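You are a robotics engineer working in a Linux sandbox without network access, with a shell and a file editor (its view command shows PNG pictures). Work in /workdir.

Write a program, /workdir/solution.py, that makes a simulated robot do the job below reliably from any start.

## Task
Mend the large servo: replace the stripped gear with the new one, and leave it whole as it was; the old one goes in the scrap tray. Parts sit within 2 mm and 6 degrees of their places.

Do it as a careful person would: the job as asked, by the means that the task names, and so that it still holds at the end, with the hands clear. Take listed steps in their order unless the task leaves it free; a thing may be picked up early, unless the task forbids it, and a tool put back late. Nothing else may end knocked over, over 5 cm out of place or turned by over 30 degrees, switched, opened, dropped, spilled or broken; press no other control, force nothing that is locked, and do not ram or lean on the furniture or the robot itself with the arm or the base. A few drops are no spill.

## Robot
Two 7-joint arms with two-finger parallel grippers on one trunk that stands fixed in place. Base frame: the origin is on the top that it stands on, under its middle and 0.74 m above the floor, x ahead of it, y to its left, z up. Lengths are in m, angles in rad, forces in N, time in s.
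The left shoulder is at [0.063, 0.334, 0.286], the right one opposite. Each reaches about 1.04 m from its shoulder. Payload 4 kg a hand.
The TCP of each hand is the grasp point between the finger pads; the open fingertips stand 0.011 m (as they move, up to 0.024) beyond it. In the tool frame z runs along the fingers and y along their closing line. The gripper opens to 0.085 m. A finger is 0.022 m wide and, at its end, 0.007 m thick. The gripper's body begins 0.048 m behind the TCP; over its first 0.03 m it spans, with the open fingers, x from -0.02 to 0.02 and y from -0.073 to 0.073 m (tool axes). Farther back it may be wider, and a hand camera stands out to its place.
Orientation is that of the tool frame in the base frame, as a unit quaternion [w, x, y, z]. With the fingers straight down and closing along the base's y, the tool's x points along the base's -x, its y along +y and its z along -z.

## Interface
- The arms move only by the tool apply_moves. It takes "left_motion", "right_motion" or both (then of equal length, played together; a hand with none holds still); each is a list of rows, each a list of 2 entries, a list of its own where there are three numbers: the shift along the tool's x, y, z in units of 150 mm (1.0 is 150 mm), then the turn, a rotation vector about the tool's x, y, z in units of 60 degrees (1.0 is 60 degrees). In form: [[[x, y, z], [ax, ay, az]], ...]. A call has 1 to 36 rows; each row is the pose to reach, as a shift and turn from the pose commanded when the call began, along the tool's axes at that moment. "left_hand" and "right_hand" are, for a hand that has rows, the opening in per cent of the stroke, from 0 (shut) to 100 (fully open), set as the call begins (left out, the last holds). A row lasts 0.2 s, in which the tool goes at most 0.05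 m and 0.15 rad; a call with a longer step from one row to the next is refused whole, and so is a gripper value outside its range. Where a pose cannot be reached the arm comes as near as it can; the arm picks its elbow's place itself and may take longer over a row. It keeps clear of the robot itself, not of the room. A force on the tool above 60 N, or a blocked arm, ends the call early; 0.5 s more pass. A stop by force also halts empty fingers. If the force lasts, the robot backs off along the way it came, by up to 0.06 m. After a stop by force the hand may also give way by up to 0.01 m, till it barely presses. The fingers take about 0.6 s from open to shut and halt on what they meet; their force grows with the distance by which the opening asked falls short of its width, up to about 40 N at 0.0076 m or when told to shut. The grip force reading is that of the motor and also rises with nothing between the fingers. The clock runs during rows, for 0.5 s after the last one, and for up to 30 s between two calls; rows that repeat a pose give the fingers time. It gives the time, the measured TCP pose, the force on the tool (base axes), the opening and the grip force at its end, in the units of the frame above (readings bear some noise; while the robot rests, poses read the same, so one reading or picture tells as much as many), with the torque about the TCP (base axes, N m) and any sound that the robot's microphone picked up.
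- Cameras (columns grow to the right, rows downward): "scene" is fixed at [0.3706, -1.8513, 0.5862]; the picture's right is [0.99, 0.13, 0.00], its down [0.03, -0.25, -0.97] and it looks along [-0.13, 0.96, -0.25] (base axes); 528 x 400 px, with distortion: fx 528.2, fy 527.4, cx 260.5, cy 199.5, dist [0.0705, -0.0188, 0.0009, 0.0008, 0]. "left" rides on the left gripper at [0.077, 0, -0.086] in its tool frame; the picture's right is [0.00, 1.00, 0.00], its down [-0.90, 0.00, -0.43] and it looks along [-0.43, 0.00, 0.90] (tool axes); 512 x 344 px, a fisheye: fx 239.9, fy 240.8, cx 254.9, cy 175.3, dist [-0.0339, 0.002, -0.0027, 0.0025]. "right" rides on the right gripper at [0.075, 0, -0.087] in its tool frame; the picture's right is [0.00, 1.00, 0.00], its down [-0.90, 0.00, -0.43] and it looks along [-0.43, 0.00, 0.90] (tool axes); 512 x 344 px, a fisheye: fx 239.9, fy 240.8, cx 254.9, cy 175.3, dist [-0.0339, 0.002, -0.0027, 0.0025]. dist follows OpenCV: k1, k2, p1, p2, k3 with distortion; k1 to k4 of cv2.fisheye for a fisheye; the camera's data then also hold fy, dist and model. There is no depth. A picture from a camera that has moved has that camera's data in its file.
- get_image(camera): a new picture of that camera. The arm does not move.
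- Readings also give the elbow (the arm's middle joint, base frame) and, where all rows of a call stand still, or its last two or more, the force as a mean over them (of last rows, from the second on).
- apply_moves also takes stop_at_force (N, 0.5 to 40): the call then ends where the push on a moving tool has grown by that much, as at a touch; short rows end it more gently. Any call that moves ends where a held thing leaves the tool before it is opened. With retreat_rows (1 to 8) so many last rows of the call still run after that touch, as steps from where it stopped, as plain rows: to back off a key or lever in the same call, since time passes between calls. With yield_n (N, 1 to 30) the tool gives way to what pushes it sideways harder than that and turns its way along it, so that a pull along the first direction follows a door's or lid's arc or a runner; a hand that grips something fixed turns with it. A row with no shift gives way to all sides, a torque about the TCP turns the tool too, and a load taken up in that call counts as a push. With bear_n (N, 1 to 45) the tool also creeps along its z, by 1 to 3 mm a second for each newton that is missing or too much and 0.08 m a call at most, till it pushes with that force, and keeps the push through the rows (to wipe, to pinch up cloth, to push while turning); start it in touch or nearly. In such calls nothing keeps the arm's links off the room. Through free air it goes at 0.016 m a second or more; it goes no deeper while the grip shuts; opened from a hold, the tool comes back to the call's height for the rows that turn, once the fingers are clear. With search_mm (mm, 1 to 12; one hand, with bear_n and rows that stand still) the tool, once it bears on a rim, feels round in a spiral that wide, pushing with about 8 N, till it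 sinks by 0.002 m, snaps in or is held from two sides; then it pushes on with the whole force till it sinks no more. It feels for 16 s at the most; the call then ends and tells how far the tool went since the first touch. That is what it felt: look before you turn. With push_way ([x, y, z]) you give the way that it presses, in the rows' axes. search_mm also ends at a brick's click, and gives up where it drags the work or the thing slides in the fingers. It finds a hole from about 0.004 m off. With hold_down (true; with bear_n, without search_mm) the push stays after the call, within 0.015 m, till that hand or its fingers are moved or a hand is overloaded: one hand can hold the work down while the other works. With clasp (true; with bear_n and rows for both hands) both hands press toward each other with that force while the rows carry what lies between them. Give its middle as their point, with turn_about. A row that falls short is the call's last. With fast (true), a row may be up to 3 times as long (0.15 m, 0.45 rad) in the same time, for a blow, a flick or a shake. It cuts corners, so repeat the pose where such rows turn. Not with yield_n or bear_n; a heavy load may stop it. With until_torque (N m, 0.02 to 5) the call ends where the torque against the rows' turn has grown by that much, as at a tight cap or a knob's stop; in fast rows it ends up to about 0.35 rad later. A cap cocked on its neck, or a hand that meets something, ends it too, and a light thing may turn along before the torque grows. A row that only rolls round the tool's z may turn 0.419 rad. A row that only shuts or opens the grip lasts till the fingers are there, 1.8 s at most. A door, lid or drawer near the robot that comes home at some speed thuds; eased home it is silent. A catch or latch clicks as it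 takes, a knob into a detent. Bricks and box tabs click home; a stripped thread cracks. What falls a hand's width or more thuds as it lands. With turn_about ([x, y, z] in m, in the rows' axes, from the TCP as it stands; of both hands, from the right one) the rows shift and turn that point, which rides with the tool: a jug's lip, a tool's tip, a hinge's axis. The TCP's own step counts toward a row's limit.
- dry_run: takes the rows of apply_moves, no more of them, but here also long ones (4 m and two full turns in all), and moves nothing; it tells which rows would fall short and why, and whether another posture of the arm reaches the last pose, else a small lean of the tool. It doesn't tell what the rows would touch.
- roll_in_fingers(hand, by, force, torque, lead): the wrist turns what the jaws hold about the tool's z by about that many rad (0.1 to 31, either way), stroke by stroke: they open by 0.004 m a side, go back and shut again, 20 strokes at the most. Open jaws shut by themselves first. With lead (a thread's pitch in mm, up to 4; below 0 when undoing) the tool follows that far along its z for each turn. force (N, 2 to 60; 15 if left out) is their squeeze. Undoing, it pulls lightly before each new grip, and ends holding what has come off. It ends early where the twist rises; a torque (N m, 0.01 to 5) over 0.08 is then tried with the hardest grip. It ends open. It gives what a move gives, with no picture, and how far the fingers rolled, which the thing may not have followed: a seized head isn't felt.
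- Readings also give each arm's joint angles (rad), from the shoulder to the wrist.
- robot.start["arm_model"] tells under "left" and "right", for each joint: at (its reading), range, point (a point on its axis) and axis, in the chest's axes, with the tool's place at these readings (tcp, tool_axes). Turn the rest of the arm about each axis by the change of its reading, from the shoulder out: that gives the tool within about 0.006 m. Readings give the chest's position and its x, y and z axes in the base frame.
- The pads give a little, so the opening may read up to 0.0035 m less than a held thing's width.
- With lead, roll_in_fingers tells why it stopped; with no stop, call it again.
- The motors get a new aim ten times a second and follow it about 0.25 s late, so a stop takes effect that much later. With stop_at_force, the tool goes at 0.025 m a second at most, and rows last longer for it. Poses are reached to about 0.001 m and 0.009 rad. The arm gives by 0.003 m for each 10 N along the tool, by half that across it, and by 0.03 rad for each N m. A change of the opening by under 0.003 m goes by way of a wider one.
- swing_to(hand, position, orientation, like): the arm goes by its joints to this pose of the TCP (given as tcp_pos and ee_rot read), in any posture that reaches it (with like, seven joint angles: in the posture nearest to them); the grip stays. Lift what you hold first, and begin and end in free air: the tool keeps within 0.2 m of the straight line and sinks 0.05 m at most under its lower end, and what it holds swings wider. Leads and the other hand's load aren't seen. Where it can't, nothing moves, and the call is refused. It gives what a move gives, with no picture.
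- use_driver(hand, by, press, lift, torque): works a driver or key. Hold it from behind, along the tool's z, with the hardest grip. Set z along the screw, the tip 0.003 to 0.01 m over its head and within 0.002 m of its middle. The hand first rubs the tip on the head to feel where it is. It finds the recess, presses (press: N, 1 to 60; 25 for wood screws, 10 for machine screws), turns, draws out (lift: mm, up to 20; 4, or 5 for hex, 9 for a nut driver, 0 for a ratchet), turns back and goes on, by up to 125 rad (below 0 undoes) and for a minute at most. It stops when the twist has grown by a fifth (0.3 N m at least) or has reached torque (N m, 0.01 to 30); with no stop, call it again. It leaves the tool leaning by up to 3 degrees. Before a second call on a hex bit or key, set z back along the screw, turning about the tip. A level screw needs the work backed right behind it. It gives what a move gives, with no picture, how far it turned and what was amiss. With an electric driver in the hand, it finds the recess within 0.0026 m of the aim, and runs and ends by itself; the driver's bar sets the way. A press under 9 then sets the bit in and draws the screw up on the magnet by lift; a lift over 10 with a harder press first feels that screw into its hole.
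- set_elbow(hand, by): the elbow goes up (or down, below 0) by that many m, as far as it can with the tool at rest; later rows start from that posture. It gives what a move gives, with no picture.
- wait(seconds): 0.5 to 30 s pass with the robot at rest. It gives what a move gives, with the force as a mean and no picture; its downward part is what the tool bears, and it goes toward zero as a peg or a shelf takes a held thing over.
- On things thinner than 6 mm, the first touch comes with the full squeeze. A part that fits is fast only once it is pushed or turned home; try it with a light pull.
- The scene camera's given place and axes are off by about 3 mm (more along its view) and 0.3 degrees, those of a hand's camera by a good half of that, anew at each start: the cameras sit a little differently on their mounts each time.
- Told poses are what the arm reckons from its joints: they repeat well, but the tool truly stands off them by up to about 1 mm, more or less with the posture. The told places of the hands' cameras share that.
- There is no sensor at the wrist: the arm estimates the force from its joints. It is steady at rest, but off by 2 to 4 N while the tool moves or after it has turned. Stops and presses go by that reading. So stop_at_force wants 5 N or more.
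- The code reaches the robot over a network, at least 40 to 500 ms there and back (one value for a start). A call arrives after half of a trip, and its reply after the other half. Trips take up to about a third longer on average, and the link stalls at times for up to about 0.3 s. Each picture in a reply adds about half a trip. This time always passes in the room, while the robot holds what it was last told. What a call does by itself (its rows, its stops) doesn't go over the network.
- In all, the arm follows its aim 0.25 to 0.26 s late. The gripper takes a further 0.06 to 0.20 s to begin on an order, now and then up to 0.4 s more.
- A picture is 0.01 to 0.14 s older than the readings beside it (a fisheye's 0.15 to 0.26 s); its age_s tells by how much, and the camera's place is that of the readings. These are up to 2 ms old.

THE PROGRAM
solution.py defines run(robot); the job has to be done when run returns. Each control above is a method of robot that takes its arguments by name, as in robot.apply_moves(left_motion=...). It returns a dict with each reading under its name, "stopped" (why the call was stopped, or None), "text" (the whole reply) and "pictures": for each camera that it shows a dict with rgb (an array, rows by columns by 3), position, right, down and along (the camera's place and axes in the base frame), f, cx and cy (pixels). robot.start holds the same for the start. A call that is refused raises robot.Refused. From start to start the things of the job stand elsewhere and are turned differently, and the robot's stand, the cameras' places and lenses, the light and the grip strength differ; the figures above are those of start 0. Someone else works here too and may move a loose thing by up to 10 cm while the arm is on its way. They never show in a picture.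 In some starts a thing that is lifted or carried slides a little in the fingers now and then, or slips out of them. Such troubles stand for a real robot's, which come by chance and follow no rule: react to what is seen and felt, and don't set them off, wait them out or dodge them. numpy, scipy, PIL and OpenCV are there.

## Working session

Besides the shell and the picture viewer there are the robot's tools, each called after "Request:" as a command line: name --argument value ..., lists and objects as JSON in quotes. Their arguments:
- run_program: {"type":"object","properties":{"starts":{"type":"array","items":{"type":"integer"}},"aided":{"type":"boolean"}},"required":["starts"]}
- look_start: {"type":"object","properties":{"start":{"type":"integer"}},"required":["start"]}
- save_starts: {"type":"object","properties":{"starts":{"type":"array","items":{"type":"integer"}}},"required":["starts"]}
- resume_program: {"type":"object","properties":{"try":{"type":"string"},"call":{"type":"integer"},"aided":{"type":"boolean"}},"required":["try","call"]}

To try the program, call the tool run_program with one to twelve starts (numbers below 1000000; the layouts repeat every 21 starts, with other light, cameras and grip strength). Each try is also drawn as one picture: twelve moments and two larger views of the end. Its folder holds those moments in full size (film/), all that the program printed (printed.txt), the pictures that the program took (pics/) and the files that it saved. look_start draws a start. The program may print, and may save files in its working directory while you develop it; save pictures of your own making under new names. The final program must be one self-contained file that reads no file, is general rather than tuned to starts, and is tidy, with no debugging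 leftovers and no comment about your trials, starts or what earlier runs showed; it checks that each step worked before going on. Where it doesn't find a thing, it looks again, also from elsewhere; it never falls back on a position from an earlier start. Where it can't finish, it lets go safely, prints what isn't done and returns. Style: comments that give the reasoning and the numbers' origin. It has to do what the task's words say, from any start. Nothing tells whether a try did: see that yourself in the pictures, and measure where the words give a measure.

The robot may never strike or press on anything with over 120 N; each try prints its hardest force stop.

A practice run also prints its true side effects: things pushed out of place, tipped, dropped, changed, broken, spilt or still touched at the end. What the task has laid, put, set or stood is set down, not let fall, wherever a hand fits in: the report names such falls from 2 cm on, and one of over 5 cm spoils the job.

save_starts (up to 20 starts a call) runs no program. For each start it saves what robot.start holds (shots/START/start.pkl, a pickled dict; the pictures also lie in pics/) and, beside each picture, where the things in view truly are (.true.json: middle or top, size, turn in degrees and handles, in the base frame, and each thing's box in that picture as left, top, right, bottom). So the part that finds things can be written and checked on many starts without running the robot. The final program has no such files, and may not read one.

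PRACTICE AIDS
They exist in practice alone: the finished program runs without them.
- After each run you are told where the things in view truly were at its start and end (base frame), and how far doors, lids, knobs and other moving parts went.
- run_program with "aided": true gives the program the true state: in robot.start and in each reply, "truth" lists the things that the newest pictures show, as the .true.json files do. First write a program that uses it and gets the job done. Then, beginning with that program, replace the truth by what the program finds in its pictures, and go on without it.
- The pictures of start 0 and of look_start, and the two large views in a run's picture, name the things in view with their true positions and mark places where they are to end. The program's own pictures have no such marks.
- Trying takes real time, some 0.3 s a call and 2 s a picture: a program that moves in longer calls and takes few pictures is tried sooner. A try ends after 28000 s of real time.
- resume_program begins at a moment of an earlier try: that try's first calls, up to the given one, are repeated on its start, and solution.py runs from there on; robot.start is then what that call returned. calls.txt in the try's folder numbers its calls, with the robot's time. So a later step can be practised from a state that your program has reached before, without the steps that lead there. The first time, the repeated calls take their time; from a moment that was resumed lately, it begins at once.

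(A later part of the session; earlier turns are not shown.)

```bash
cd /workdir && ls dev keep && wc -l dev/p*.py && cat dev/mk.sh
```

```text
dev:
cam.py
e1.py
e2.py
e3.py
e4.py
e5.py
ed.py
evalgear.py
fake.py
feas.py
lg.sh
lib0.py
mk.sh
mont.py
off.py
p1_geom.py
p2_parts.py
p3_vision.py
p4_bench.py
p5_motion.py
p6_scout.py
p7_job.py
replay.py
vv.py
x_debug.py
x_drop.py
x_survey.py
x_t.py
x_yaw.py

keep:
v1.py
v2.py
v3.py
  106 dev/p1_geom.py
   99 dev/p2_parts.py
  261 dev/p3_vision.py
   98 dev/p4_bench.py
  385 dev/p5_motion.py
  225 dev/p6_scout.py
  430 dev/p7_job.py
 1604 total
#!/bin/bash
cd /workdir
python3 - "$@" <<'P'
import sys,glob
fs=sorted(glob.glob('dev/p[0-9]_*.py'))+sys.argv[1:]
open('solution.py','w').write('\n\n\n'.join(open(f).read().strip('\n') for f in fs)+'\n')
P
python3 -c "import ast;ast.parse(open('/workdir/solution.py').read())"
```

```bash
cd /workdir && cat dev/p1_geom.py dev/p2_parts.py
```

```text
"""Mend the large servo."""
import copy
import itertools

import cv2
import numpy as np
from scipy import ndimage
from scipy.spatial.transform import Rotation

# ======================================================================
# Geometry
# ======================================================================

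UP = np.array([0.0, 0.0, 1.0])
FINGERS_DOWN = np.diag([1.0, -1.0, -1.0])


def unit(v):
    return v / (np.linalg.norm(v, axis=-1, keepdims=True) + 1e-12)


def wrap(angle, period=2 * np.pi):
    return (angle + period / 2) % period - period / 2


def turn(rotvec):
    return Rotation.from_rotvec(rotvec).as_matrix()


def turn_of(matrix):
    return Rotation.from_matrix(matrix).as_rotvec()


def turn_z(angle):
    return turn(np.multiply.outer(angle, UP))


def turn_y(angle):
    return turn(np.multiply.outer(angle, [0.0, 1.0, 0.0]))


def tip_over(axis):
    """The shortest turn (a rotation vector) that takes the vertical to this axis."""
    return unit(np.cross(UP, axis)) * np.arccos(np.clip(axis[2], -1, 1))


def tool_down(yaw, lean=0.0):
    """Tool axes with the fingers down and the camera on the side that yaw names.

    A lean above 0 turns the tool about its closing line so that the camera rises.
    """
    return turn_z(yaw) @ FINGERS_DOWN @ turn_y(lean)


def combinations(*choices):
    """All combinations of the choices, as one array for each."""
    return [np.array(column) for column in zip(*itertools.product(*choices))]


def all_round(count):
    return np.arange(count) * 2 * np.pi / count


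def distance_to_segment(points, a, b):
    a, b = np.asarray(a, float), np.asarray(b, float)
    along = np.clip((points - a) @ (b - a) / ((b - a) @ (b - a)), 0, 1)
    return np.linalg.norm(points - a - along[..., None] * (b - a), axis=-1)


class Pose:
    """A place p and axes R (as columns), or a whole array of them."""

    def __init__(self, p, R=np.eye(3)):
        shape = np.broadcast_shapes(np.shape(p)[:-1], np.shape(R)[:-2])
        self.p = np.broadcast_to(p, shape + (3,)).astype(float)
        self.R = np.broadcast_to(R, shape + (3, 3)).astype(float)

    def __getitem__(self, index):
        return Pose(self.p[index], self.R[index])

    def __mul__(self, other):
        return Pose(self.apply(other.p), self.R @ other.R)

    def inverse(self):
        return Pose(-self.R.T @ self.p, self.R.T)

    def apply(self, points):
        return np.einsum("...ij,...j->...i", self.R, points) + self.p

    def shifted(self, by):
        return Pose(self.p + by, self.R)

    def raised(self, by):
        return self.shifted(np.multiply.outer(by, UP))

    @property
    def axis(self):
        return self.R[..., 2]

    @property
    def tilt(self):
        return np.arccos(np.clip(self.R[..., 2, 2], -1, 1))

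    @property
    def yaw(self):
        return np.arctan2(self.R[..., 1, 0], self.R[..., 0, 0])
# ======================================================================
# The things of the job (sizes measured in the hand cameras' pictures)
# ======================================================================

def cylinder(diameter, bottom, top, x=0.0):
    angles = np.arange(24) * np.pi / 12
    rim = diameter / 2 * np.c_[np.cos(angles), np.sin(angles)] + [x, 0]
    return np.vstack([np.c_[rim, np.full(24, z)] for z in (bottom, top)])


def box(length, width, bottom, top):
    return np.array(list(itertools.product((-length / 2, length / 2), (-width / 2, width / 2), (bottom, top))))


def rounded(length, width, radius, z):
    corners = box(length - 2 * radius, width - 2 * radius, 0, 0)[::2]
    return np.vstack([corner + cylinder(2 * radius, z, z)[:24:2] for corner in corners])


class Thing:
    """Convex pieces of one colour, in a frame at the middle of its foot.

    hub: a piece that can't be told by its colour.
    holes: those that show as dark dots, each as (x, z, diameter, +1 if it faces up or -1).
    """

    def __init__(self, name, colour, pieces, hub=np.zeros((0, 3)), holes=()):
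        self.name, self.colour, self.pieces, self._holes = name, colour, pieces, holes
        self.corners = np.vstack(pieces + [hub])
        self.radius = np.hypot(*self.corners[:, :2].T).max()
        self.half_width = self.corners[:, 1].max()
        self.round = self.radius < 1.05 * self.half_width
        widest = max(pieces, key=lambda piece: piece[:, 1].max())
        self.middle = widest[:, 2].mean() * UP
        self.pose = None                 # None while it is held, or it isn't known where it lies
        self.last_pose = None
        self.seated = False              # on the servo

    def lose(self):
        self.pose, self.last_pose, self.seated = None, self.pose, False

    @property
    def holes(self):
        """On the servo a pin or the shaft fills them."""
        return () if self.seated else self._holes

    @property
    def place(self):
        return self.pose.apply(self.middle)


class Part(Thing):
    """A part of the servo.

    seat: its foot in the servo's frame.   grip: the width at which it is held upright.
    tips: the height on it that the fingertips stay above.
    engages: how far above its seat it meets the pin or shaft that guides it.
    snaps: it has to be pressed home.
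    """

    def __init__(self, name, colour, pieces, seat, grip, tips, engages, snaps=False, **shape):
        super().__init__(name, colour, pieces, **shape)
        self.seat, self.grip, self.tips, self.engages = Pose(seat), grip, tips, engages
        self.snaps = snaps


# The servo's frame lies on the bench under the cover's middle, with x toward the wheel.
OUTPUT_X, MIDDLE_X, DECK = 0.016, -0.003, 0.052
TRAY_FLOOR = 0.004


def make_parts():
    """The wheel, the cover, the output gear, the stripped gear and the new gear."""
    middle_gear = dict(pieces=[cylinder(0.0245, 0, 0.006), cylinder(0.0105, 0.006, 0.016)],
                       holes=[(0, 0.016, 0.004, 1), (0, 0, 0.004, -1)],
                       seat=(MIDDLE_X, 0, DECK), grip=0.01, tips=0.008, engages=0.016)
    return (Part("drive wheel", "yellow", [cylinder(0.015, 0, 0.0075), cylinder(0.028, 0.0075, 0.0155)],
                 holes=[(0, 0, 0.0075, -1)],
                 seat=(OUTPUT_X, 0, 0.078), grip=0.028, tips=0.005, engages=0.008, snaps=True),
            Part("gear cover", "red", [box(0.068, 0.036, 0, 0.0235), cylinder(0.015, 0.0235, 0.026, OUTPUT_X)],
                 holes=[(OUTPUT_X, 0.026, 0.009, 1)],
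                 seat=(0, 0, 0.049), grip=0.036, tips=0.007, engages=0.017, snaps=True),
            Part("output gear", "brass", [cylinder(0.0243, 0.0065, 0.0125), cylinder(0.008, 0.0125, 0.026),
                                          cylinder(0.0062, 0.026, 0.0335)],
                 hub=cylinder(0.011, 0, 0.0065), seat=(OUTPUT_X, 0, DECK), grip=0.008, tips=0.0185, engages=0.012),
            Part("stripped gear", "plain", **middle_gear),
            Part("new gear", "plain", **middle_gear))


def make_servo():
    """What stays when it is stripped down: lugs, base plate, clamps, tabs, case and pins."""
    return Thing("servo", "blue",
                 [box(0.16, 0.023, 0, 0.006), box(0.12, 0.08, 0, 0.006), box(0.06, 0.052, 0, 0.024),
                  box(0.088, 0.028, 0.032, 0.037), box(0.068, 0.036, 0, DECK), box(0.046, 0.006, DECK, 0.068)])


def make_tray():
    return Thing("scrap tray", "steel",
                 [np.vstack([rounded(0.092, 0.072, 0.01, 0.0), rounded(0.1, 0.08, 0.01, 0.024)])])
```

```bash
cd /workdir && cat dev/p5_motion.py
```

```text
# ======================================================================
# The arms
# ======================================================================

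STROKE = 0.085                           # full opening
ROW_SHIFT, ROW_TURN = 0.150, np.pi / 3   # the units of a row
MOST_ROWS = 36
CAMERA_IN_TOOL = np.array([0.076, 0.0, -0.087])
SAFE_HEIGHT = TALLEST + 0.05             # with the TCP this high the hand clears everything
# Every part is taken and put straight from this far above: the cover's skirt then clears the
# shaft by 13 mm, and the camera sees the part past the fingertips.
LIFT = 0.05

# The trunk as capsules (end, end, radius), measured in the scene camera's pictures:
# its foot, the two long edges of the plate on it, and the mast that leans backward.
TRUNK = [((0.0, 0.0, 0.0), (0.0, 0.0, 0.045), 0.052),
         ((-0.11, 0.012, 0.093), (0.061, 0.012, 0.093), 0.016),
         ((-0.11, -0.012, 0.093), (0.061, -0.012, 0.093), 0.016),
         ((0.0, 0.0, 0.1), (-0.175, 0.0, 0.8), 0.02)]
SELF_MARGIN = 0.008                      # the arm model is good to 0.006 m


class Trouble(Exception):
    """A step didn't work; it can be tried again after a new look."""


class Missing(Trouble):
    """A thing wasn't found, though it was looked for from many places."""


class Link:
    """The robot's controls. It keeps the newest readings and counts what the microphone hears:
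    the cover and the wheel pop as they come loose, and snap as they become fast."""

    def __init__(self, robot):
        self.robot, self.readings = robot, dict(robot.start)
        self.pops = self.snaps = 0

    def call(self, control, **arguments):
        try:
            reply = getattr(self.robot, control)(**arguments)
        except self.robot.Refused as refusal:
            raise Trouble(f"{control} was refused ({refusal})")
        self.readings.update(reply)
        heard = "".join(line for line in reply["text"].split("\n") if line.startswith("heard"))
        self.pops += heard.count("pop")
        self.snaps += heard.count("snap")
        return reply


def finger_reach(opening):
    """How far the fingertips stand beyond the TCP: they swing on 57 mm links, from
    0.011 m when open to 0.024 m when nearly shut."""
    return min(0.024, np.sqrt(0.05715 ** 2 - (opening / 2 - 0.0049) ** 2) - 0.032)


def hand_spheres(opening):
    """Spheres (x, y, z, radius; tool frame) that cover the hand above its fingertips."""
    half, tip = opening / 2, finger_reach(opening)
    spheres = [(0, 0, -0.075, 0.024), (0, 0, -0.135, 0.042),           # palm, body
               (0, 0, -0.18, 0.042), (0, 0, -0.225, 0.042), (0, 0, -0.27, 0.05),
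               (0.083, 0, -0.098, 0.02), (0.055, 0, -0.115, 0.013),    # camera on its stalk
               (-0.04, 0, -0.103, 0.024)]                              # cable box
    for side in (-1, 1):
        spheres += [(0, side * (half + 0.005), tip - 0.036, 0.013),    # finger
                    (0, side * (half + 0.014), tip - 0.06, 0.02),      # knuckles
                    (0, side * 0.048, -0.07, 0.024),
                    (0.058, side * 0.026, -0.15, 0.024)]               # the wrist's sensor bar
    return np.array(spheres)


def fingertips(opening):
    """Spheres in the four corners of the fingertips."""
    half = opening / 2 + 0.0035
    return np.array(list(itertools.product((-0.008, 0.008), (-half, half), [finger_reach(opening) - 0.003], [0.003])))


def asides(*distances):
    """Level shifts: none, then each of these distances in eight directions."""
    return [np.zeros(2)] + [distance * turn_z(yaw)[:2, 0] for distance in distances for yaw in all_round(8)]


def likeness_of_poses(tools, pose):
    """1 for the same pose, falling to 0 at 5 cm or about 45 degrees from it."""
    return (ramp(np.linalg.norm(tools.p - pose.p, axis=1), 0.05, 0)
            * ramp(np.linalg.norm(tools.R - pose.R, axis=(1, 2)), 1.1, 0))


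class Arm:
    """One arm, always worked with its elbow up in the plane through base and wrist."""

    def __init__(self, link, name, bench):
        self.link, self.name, self.bench = link, name, bench
        self.other = None
        self.pose = self.measured        # the commanded pose, from which rows count
        self.hover = None                # where it came down from
        self.home = None                 # where it waits while the other arm moves
        self.part, self.held = None, None    # what it holds, and that part's pose in the tool frame
        self.choice, self.shunned = None, []     # the pose last chosen, and those that led to trouble
        self.mount = np.zeros(3)         # correction of the camera's told place
        model = link.readings["arm_model"][name]
        joints = np.array(model["point"]) + link.readings["chest position"]
        self.limits = np.array(model["range"])
        self.side = -model["axis"][0][2]         # +1 left, -1 right: they mirror each other
        self.shoulder = np.array([joints[0, 0], joints[0, 1], joints[1, 2]])
        self.foot = (self.shoulder * [1, 1, 0], self.shoulder, 0.05)
        self.upper = np.linalg.norm(joints[3] - joints[1])
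        self.fore = np.linalg.norm(joints[5] - joints[3])
        self.hand = np.linalg.norm(np.subtract(model["tcp"], model["point"][5]))

    # ---- readings

    def read(self, what):
        return np.array(self.link.readings[f"{self.name}_{what}"], float)

    @property
    def measured(self):
        return Pose(self.read("tcp_pos"), Rotation.from_quat(np.roll(self.read("ee_rot"), -1)).as_matrix())

    @property
    def width(self):
        return float(np.clip(self.read("grip_width"), 0, STROKE))

    def capsules(self):
        """This arm as the other one's obstacle: at home, where it will be when that one moves."""
        tool, elbow = self.measured, self.read("elbow")
        if self.home is not None and self.pose is not self.home:
            tool, elbow = self.home, self.solve(self.home[None])[1][0]
        wrist = tool.p - self.hand * tool.axis
        return [(self.foot[0], self.shoulder, 0.056), (self.shoulder, elbow, 0.06), (elbow, wrist, 0.06),
                (wrist, tool.p - 0.08 * tool.axis, 0.1)]

    def load(self, opening):
        """Spheres that keep 10 mm round the fingertips and the held part."""
        spheres = fingertips(opening)
        if self.part is not None:
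            corners = self.held.apply(np.vstack([piece[::len(piece) // 8] for piece in self.part.pieces]))
            spheres = np.vstack([spheres, np.c_[corners, np.zeros(len(corners))]])
        return spheres + [0, 0, 0, 0.01]

    # ---- what can be reached, and without touching anything

    def solve(self, tools):
        """Joint angles, elbows and wrists for a row of tool poses."""
        wrist = tools.p - self.hand * tools.axis
        to = wrist - self.shoulder
        bearing = np.arctan2(to[:, 1], to[:, 0])
        cosine = ((to ** 2).sum(1) - self.upper ** 2 - self.fore ** 2) / (2 * self.upper * self.fore)
        bend = np.arccos(np.clip(cosine, -1, 1))
        pitch = (np.arctan2(np.hypot(to[:, 0], to[:, 1]), to[:, 2])
                 - np.arctan2(self.fore * np.sin(bend), self.upper + self.fore * np.cos(bend)))
        elbow = self.shoulder + self.upper * (turn_z(bearing) @ turn_y(pitch))[:, :, 2]
        # What is left for the wrist is a z-y-z turn; its last joint reads 0 with the camera outward.
        rest = (turn_z(bearing) @ turn_y(pitch + bend)).transpose(0, 2, 1) @ tools.R @ turn_z(np.pi)
        roll = wrap(np.arctan2(rest[:, 1, 2], rest[:, 0, 2]), np.pi)
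        rest = turn_z(-roll) @ rest
        nod, twist = np.arctan2(rest[:, 0, 2], rest[:, 2, 2]), np.arctan2(rest[:, 1, 0], rest[:, 1, 1])
        angles = np.stack([-self.side * bearing, pitch, 0 * bend, bend, self.side * roll, nod, self.side * twist], 1)
        return angles, elbow, wrist

    def room(self, tools, opening, load=np.zeros((0, 4))):
        """For a row of tool poses, the least clearance in m; below 0 if it touches or can't be reached."""
        angles, elbow, wrist = self.solve(tools)
        spheres = np.vstack([hand_spheres(opening), load])
        hand = tools[:, None].apply(spheres[:, :3])
        share = np.linspace(0, 1, 7)[None, :, None]
        forearm = wrist[:, None] + share * (elbow - wrist)[:, None]
        upper_arm = elbow[:, None] + share[:, :4] * (self.shoulder - elbow)[:, None]
        centres, radii = np.concatenate([hand, forearm, upper_arm], 1), np.r_[spheres[:, 3], np.full(11, 0.052)]
        gaps = [distance_to_segment(centres, a, b) - radii - radius for a, b, radius in TRUNK + self.other.capsules()]
        gaps.append(distance_to_segment(hand, *self.foot[:2]) - spheres[:, 3] - 0.055)
        room = np.minimum(np.hstack(gaps).min(1) - SELF_MARGIN, self.bench.headroom(centres, radii).min(1))

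        # The elbow wanders a little by itself, so the rolling joints keep more in reserve.
        reserve = np.array([0.3, 0.1, 0.0, 0.025, 0.3, 0.1, 0.3])
        within = (angles > self.limits[:, 0] + reserve) & (angles < self.limits[:, 1] - reserve)
        # Near a stretched elbow, or with a straight wrist rolled aside, small steps need large turns.
        steady = (angles[:, 3] > 0.3) & ((np.abs(angles[:, 5]) > 0.2) | (np.abs(angles[:, 4]) < 0.6))
        return np.where(within.all(1) & steady & (np.abs(angles[:, 4]) < 1.4), room, -1.0)

    def effort(self, tools, opening, way=UP, tips_fit=False):
        """How awkward it is to come to each of these poses from LIFT along the way; inf where it can't be done.

        tips_fit: the fingertips' room is known otherwise (the models are too coarse within the servo or the tray).
        """
        room = np.min([self.room(tools.shifted(back * way), opening) for back in (0, LIFT / 2, LIFT)], 0)
        tips = fingertips(opening)
        free = tips_fit | (self.bench.headroom(tools[:, None].apply(tips[:, :3]), tips[:, 3]).min(1) > 0)
        angles = self.solve(tools)[0]
        cost = (4 * (np.pi - tools.tilt) + 2 * ramp(room, 0.015, 0) + ramp(np.abs(angles[:, 6]), 1.6, 2.8)
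                + ramp(angles[:, 3], self.limits[3, 1] - 0.12, self.limits[3, 1]))
        if not tips_fit:     # the map is blank close round a part, so the fingers prefer where bare bench was seen
            beside = tools[:, None].apply(fingertips(opening + 0.008)[:, :3])
            cost += 0.5 * (self.bench.carved[cells_under(beside)] > beside[..., 2]).sum(1)
        return np.where(free & (room > 0), cost, np.inf)

    def distance(self, tools):
        """How far these poses are from the present one, in m; a radian of twist counts as 0.1 m."""
        twist = self.solve(tools)[0][:, 6] - self.solve(self.pose[None])[0][0, 6]
        return np.linalg.norm(tools.p - self.pose.p, axis=1) + 0.1 * np.abs(twist)

    # ---- ways through free air

    def _state(self, pose, near=0.0):
        """A pose as (x, y, z, twist, tilt about x, tilt about y). The twist counts from the
        arm's own bearing, so a straight line in these numbers never winds the wrist past its end."""
        tilt = tip_over(-pose.axis)
        level = Pose(pose.p, turn(-tilt) @ pose.R)
        to = pose.p - self.hand * pose.axis - self.shoulder
        return np.r_[pose.p, near + wrap(level.yaw - np.arctan2(to[1], to[0]) - near), tilt[:2]]

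    def _poses(self, states):
        tilt = turn(np.c_[states[:, 4:], np.zeros(len(states))])
        to = states[:, :3] + self.hand * tilt[:, :, 2] - self.shoulder
        return Pose(states[:, :3], tilt @ turn_z(states[:, 3] + np.arctan2(to[:, 1], to[:, 0])) @ FINGERS_DOWN)

    def _along(self, corners, shift, angle):
        """Poses along straight lines between states, in steps of this shift and angle at most."""
        states = [corners[0]]
        for a, b in zip(corners, corners[1:]):
            axes = self._poses(np.linspace(a, b, 9)).R
            swing = 8 * np.linalg.norm(turn_of(axes[1:] @ axes[:-1].transpose(0, 2, 1)), axis=1).max()
            count = int(np.ceil(round(max(np.linalg.norm(b[:3] - a[:3]) / shift, swing / angle), 3)))
            states.extend(np.linspace(a, b, count + 1)[1:])
        return self._poses(np.array(states[1:] or states))

    def _plan(self, goal, opening):
        """The shortest clear way: straight, else up, across and down, if need be round corners."""
        a, b = self._state(self.pose, -self.side * self.read("joint angles")[6]), self._state(goal)
        load = self.load(opening)
        # Where an end itself is tight, the way may be as tight near that end, but no tighter.
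        ends = [min(self.room(end[None], opening, load)[0], 0) - 0.002 for end in (self.pose, goal)]

        def clear(way):
            tools = self._along(way, 0.012, 0.12)
            need = np.zeros(len(tools.p))
            need[:10] = ends[0] * (ends[0] < -1)     # it may begin with a joint in its reserve
            for end, room in zip((a, b), ends):
                near = np.linalg.norm(tools.p[:, :2] - end[:2], axis=1) < 0.005
                need[near] = np.minimum(need[near], room)
            return (self.room(tools, opening, load) >= need).all()

        def length(way):
            return np.linalg.norm(np.diff(way, axis=0) * [1, 1, 1, 0.1, 0.1, 0.1], axis=1).sum()

        def climb(end, height):
            """Straight up; from under the mast or the other arm, aside first."""
            ways = ([end, np.r_[end[:2] + aside, end[2:]], np.r_[end[:2] + aside, height, end[3:]]]
                    for aside in asides(0.03, 0.08, 0.16))
            return next(filter(clear, ways), None)

        if clear([a, b]):
            return [a, b]
        top, ways = max(a[2], b[2]), []
        for height in {top, top + 0.03, top + 0.07, max(top, 0.24), max(top, SAFE_HEIGHT + 0.02)}:
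            if (up := climb(a, height)) and (down := climb(b, height)):
                for aside, turned in itertools.product(asides(0.08, 0.16, 0.3, 0.4), (0.5, 0.0, 1.0)):
                    corner = np.r_[(up[2][:2] + down[2][:2]) / 2 + aside, height, a[3:] + turned * (b[3:] - a[3:])]
                    ways.append(up + [corner] + down[::-1])
        return next(filter(clear, sorted(ways, key=length)), None)

    # ---- moving

    def _play(self, poses, opening=None, **options):
        """One call of apply_moves through these poses. Gives the reason if something stopped it."""
        back = self.pose.inverse()
        options[f"{self.name}_motion"] = [[(step.p / ROW_SHIFT).tolist(), (turn_of(step.R) / ROW_TURN).tolist()]
                                          for step in (back * pose for pose in poses)]
        if opening is not None:
            options[f"{self.name}_hand"] = float(np.clip(100 * opening / STROKE, 0, 100))
        reply = self.link.call("apply_moves", **options)
        stop = reply["stopped"] or ""
        short = "out of reach" in reply["text"]
        if "on the row's line" in stop:
            way = unit(poses[-1].p - self.pose.p)
            self.pose = Pose(self.pose.p + way * (way @ (self.measured.p - self.pose.p)), poses[-1].R)
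        else:
            self.pose = self.measured if stop or short else poses[-1]
        # The thinnest things ever held are a gear's disc and the shaft's tip, at 6 mm; a bare pin has 3 mm.
        if self.part is not None and self.width < 0.0045:
            part, self.part = self.part, None
            part.last_pose = self.measured * self.held
            raise Trouble(f"the {part.name} slipped out of the fingers")
        if short:
            raise Trouble("the arm fell short of a pose")
        return stop

    def _follow(self, poses, opening=None):
        for first in range(0, len(poses), MOST_ROWS):
            stop = self._play(poses[first:first + MOST_ROWS], None if first else opening)
            if stop:
                raise Trouble(f"a move was cut short ({stop})")

    def _line(self, goal, step):
        shift, swing = goal.p - self.pose.p, turn_of(goal.R @ self.pose.R.T)
        count = int(np.clip(np.ceil(max(np.linalg.norm(shift) / step, np.linalg.norm(swing) / 0.1)), 1, MOST_ROWS))
        return [Pose(self.pose.p + shift * k / count, turn(swing * k / count) @ self.pose.R)
                for k in range(1, count + 1)]

    def slide(self, goal, step=0.012):
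        """A straight move, with step metres a row."""
        self._follow(self._line(goal, step))

    def feel(self, depth, force=6.0, step=0.002, way=UP):
        """Go this far down the way, or till a touch. True if it touched."""
        return bool(self._play(self._line(self.pose.shifted(-depth * way), step), stop_at_force=force))

    def search(self):
        """Feel round for the hole, pressing downward."""
        if not self._play([self.pose] * 5, bear_n=10, search_mm=4, push_way=(self.pose.R.T @ -UP).tolist()):
            self.pose = self.measured.raised(-0.003)     # it still presses, and gives 3 mm for these 10 N

    def set_fingers(self, opening):
        self._follow([self.pose] * 3, opening)

    def travel(self, goal, opening=None):
        """Go through free air, once the other arm is at home. False if there is no clear way."""
        way = self._plan(goal, max(self.width, opening or 0.0))
        if way is None:
            return False
        if goal is not self.home:
            self.other.go_home()
        # A part is carried at 0.1 m/s, an empty hand goes at nearly the rows' limit.
        # Two still rows let it settle, as a picture may be a quarter of a second old.
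        self.hover = None
        poses = list(self._along(way, 0.04 if self.part is None else 0.02, 0.135))
        self._follow(poses + [goal] * 2, opening if abs((opening or 0) - self.width) > 0.003 else None)
        # An earlier stop may have left the commanded pose some mm from where the tool came to rest.
        # In free air, where poses are reached to 1 mm and 0.009 rad, that shows and is put right.
        miss = goal.inverse() * self.measured
        if np.linalg.norm(miss.p) > 0.0013 or np.linalg.norm(turn_of(miss.R)) > 0.015:
            self.pose = self.measured
            self._follow([goal] * 2)
        if np.linalg.norm(self.read("elbow") - self.solve(goal[None])[1][0]) > 0.09:
            self.link.call("set_elbow", hand=self.name, by=0.2)
        self.hover = goal
        return True

    def back_off(self):
        """Go back up to where the last travel ended."""
        if self.hover is None or self.pose is self.hover:
            return
        if self.part is not None and self.part.snaps and self.pose.p[2] > DECK:
            # The shaft comes along with the wheel for 5 mm, till its gear meets the cover. A jerk
            # there would loosen the cover too, so what snaps is drawn off at 4 mm/s.
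            self.slide(self.pose.raised(0.011), 0.0008)
        self.slide(self.hover, 0.012 if self.part is None else 0.005)
        self.hover = None

    def travel_to_best(self, tools, costs, opening=None):
        """Go to the cheapest of these poses that there is a way to. Gives its index, or None."""
        costs = costs + 2 * self.distance(tools)
        for pose in self.shunned:
            costs += 4 * likeness_of_poses(tools, pose)
        for _ in range(8):
            index = np.argmin(costs)
            if not np.isfinite(costs[index]):
                break
            self.choice = tools[index]
            if self.travel(tools[index], opening):
                return index
            costs += likeness_of_poses(tools, tools[index])
            costs[index] = np.inf
        return None

    def shun_last_choice(self):
        """After trouble, so that the same thing isn't simply done again."""
        if self.choice is not None:
            self.shunned.append(self.choice)
        self.choice = None

    def stations(self, bearings, radius):
        """Poses high over the bench, with the camera outward; bearings above 0 are to the arm's own side."""
        yaws = self.side * np.radians(bearings)
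        return Pose(self.foot[0] + radius * turn_z(yaws)[..., 0] + SAFE_HEIGHT * UP, tool_down(yaws))

    def choose_home(self):
        """As far round to its own side as the room has been seen to be free, with 3 cm to spare."""
        stations = self.stations(np.arange(75, -1, -15), 0.35)
        roomy = self.room(stations, STROKE, hand_spheres(STROKE)[:8] + [0, 0, 0, 0.03]) > 0
        self.home = stations[np.argmax(roomy)] if roomy.any() else self.pose

    def go_home(self):
        if self.home is not None and self.pose is not self.home and not self.travel(self.home):
            raise Trouble(f"the {self.name} arm finds no way out")
```

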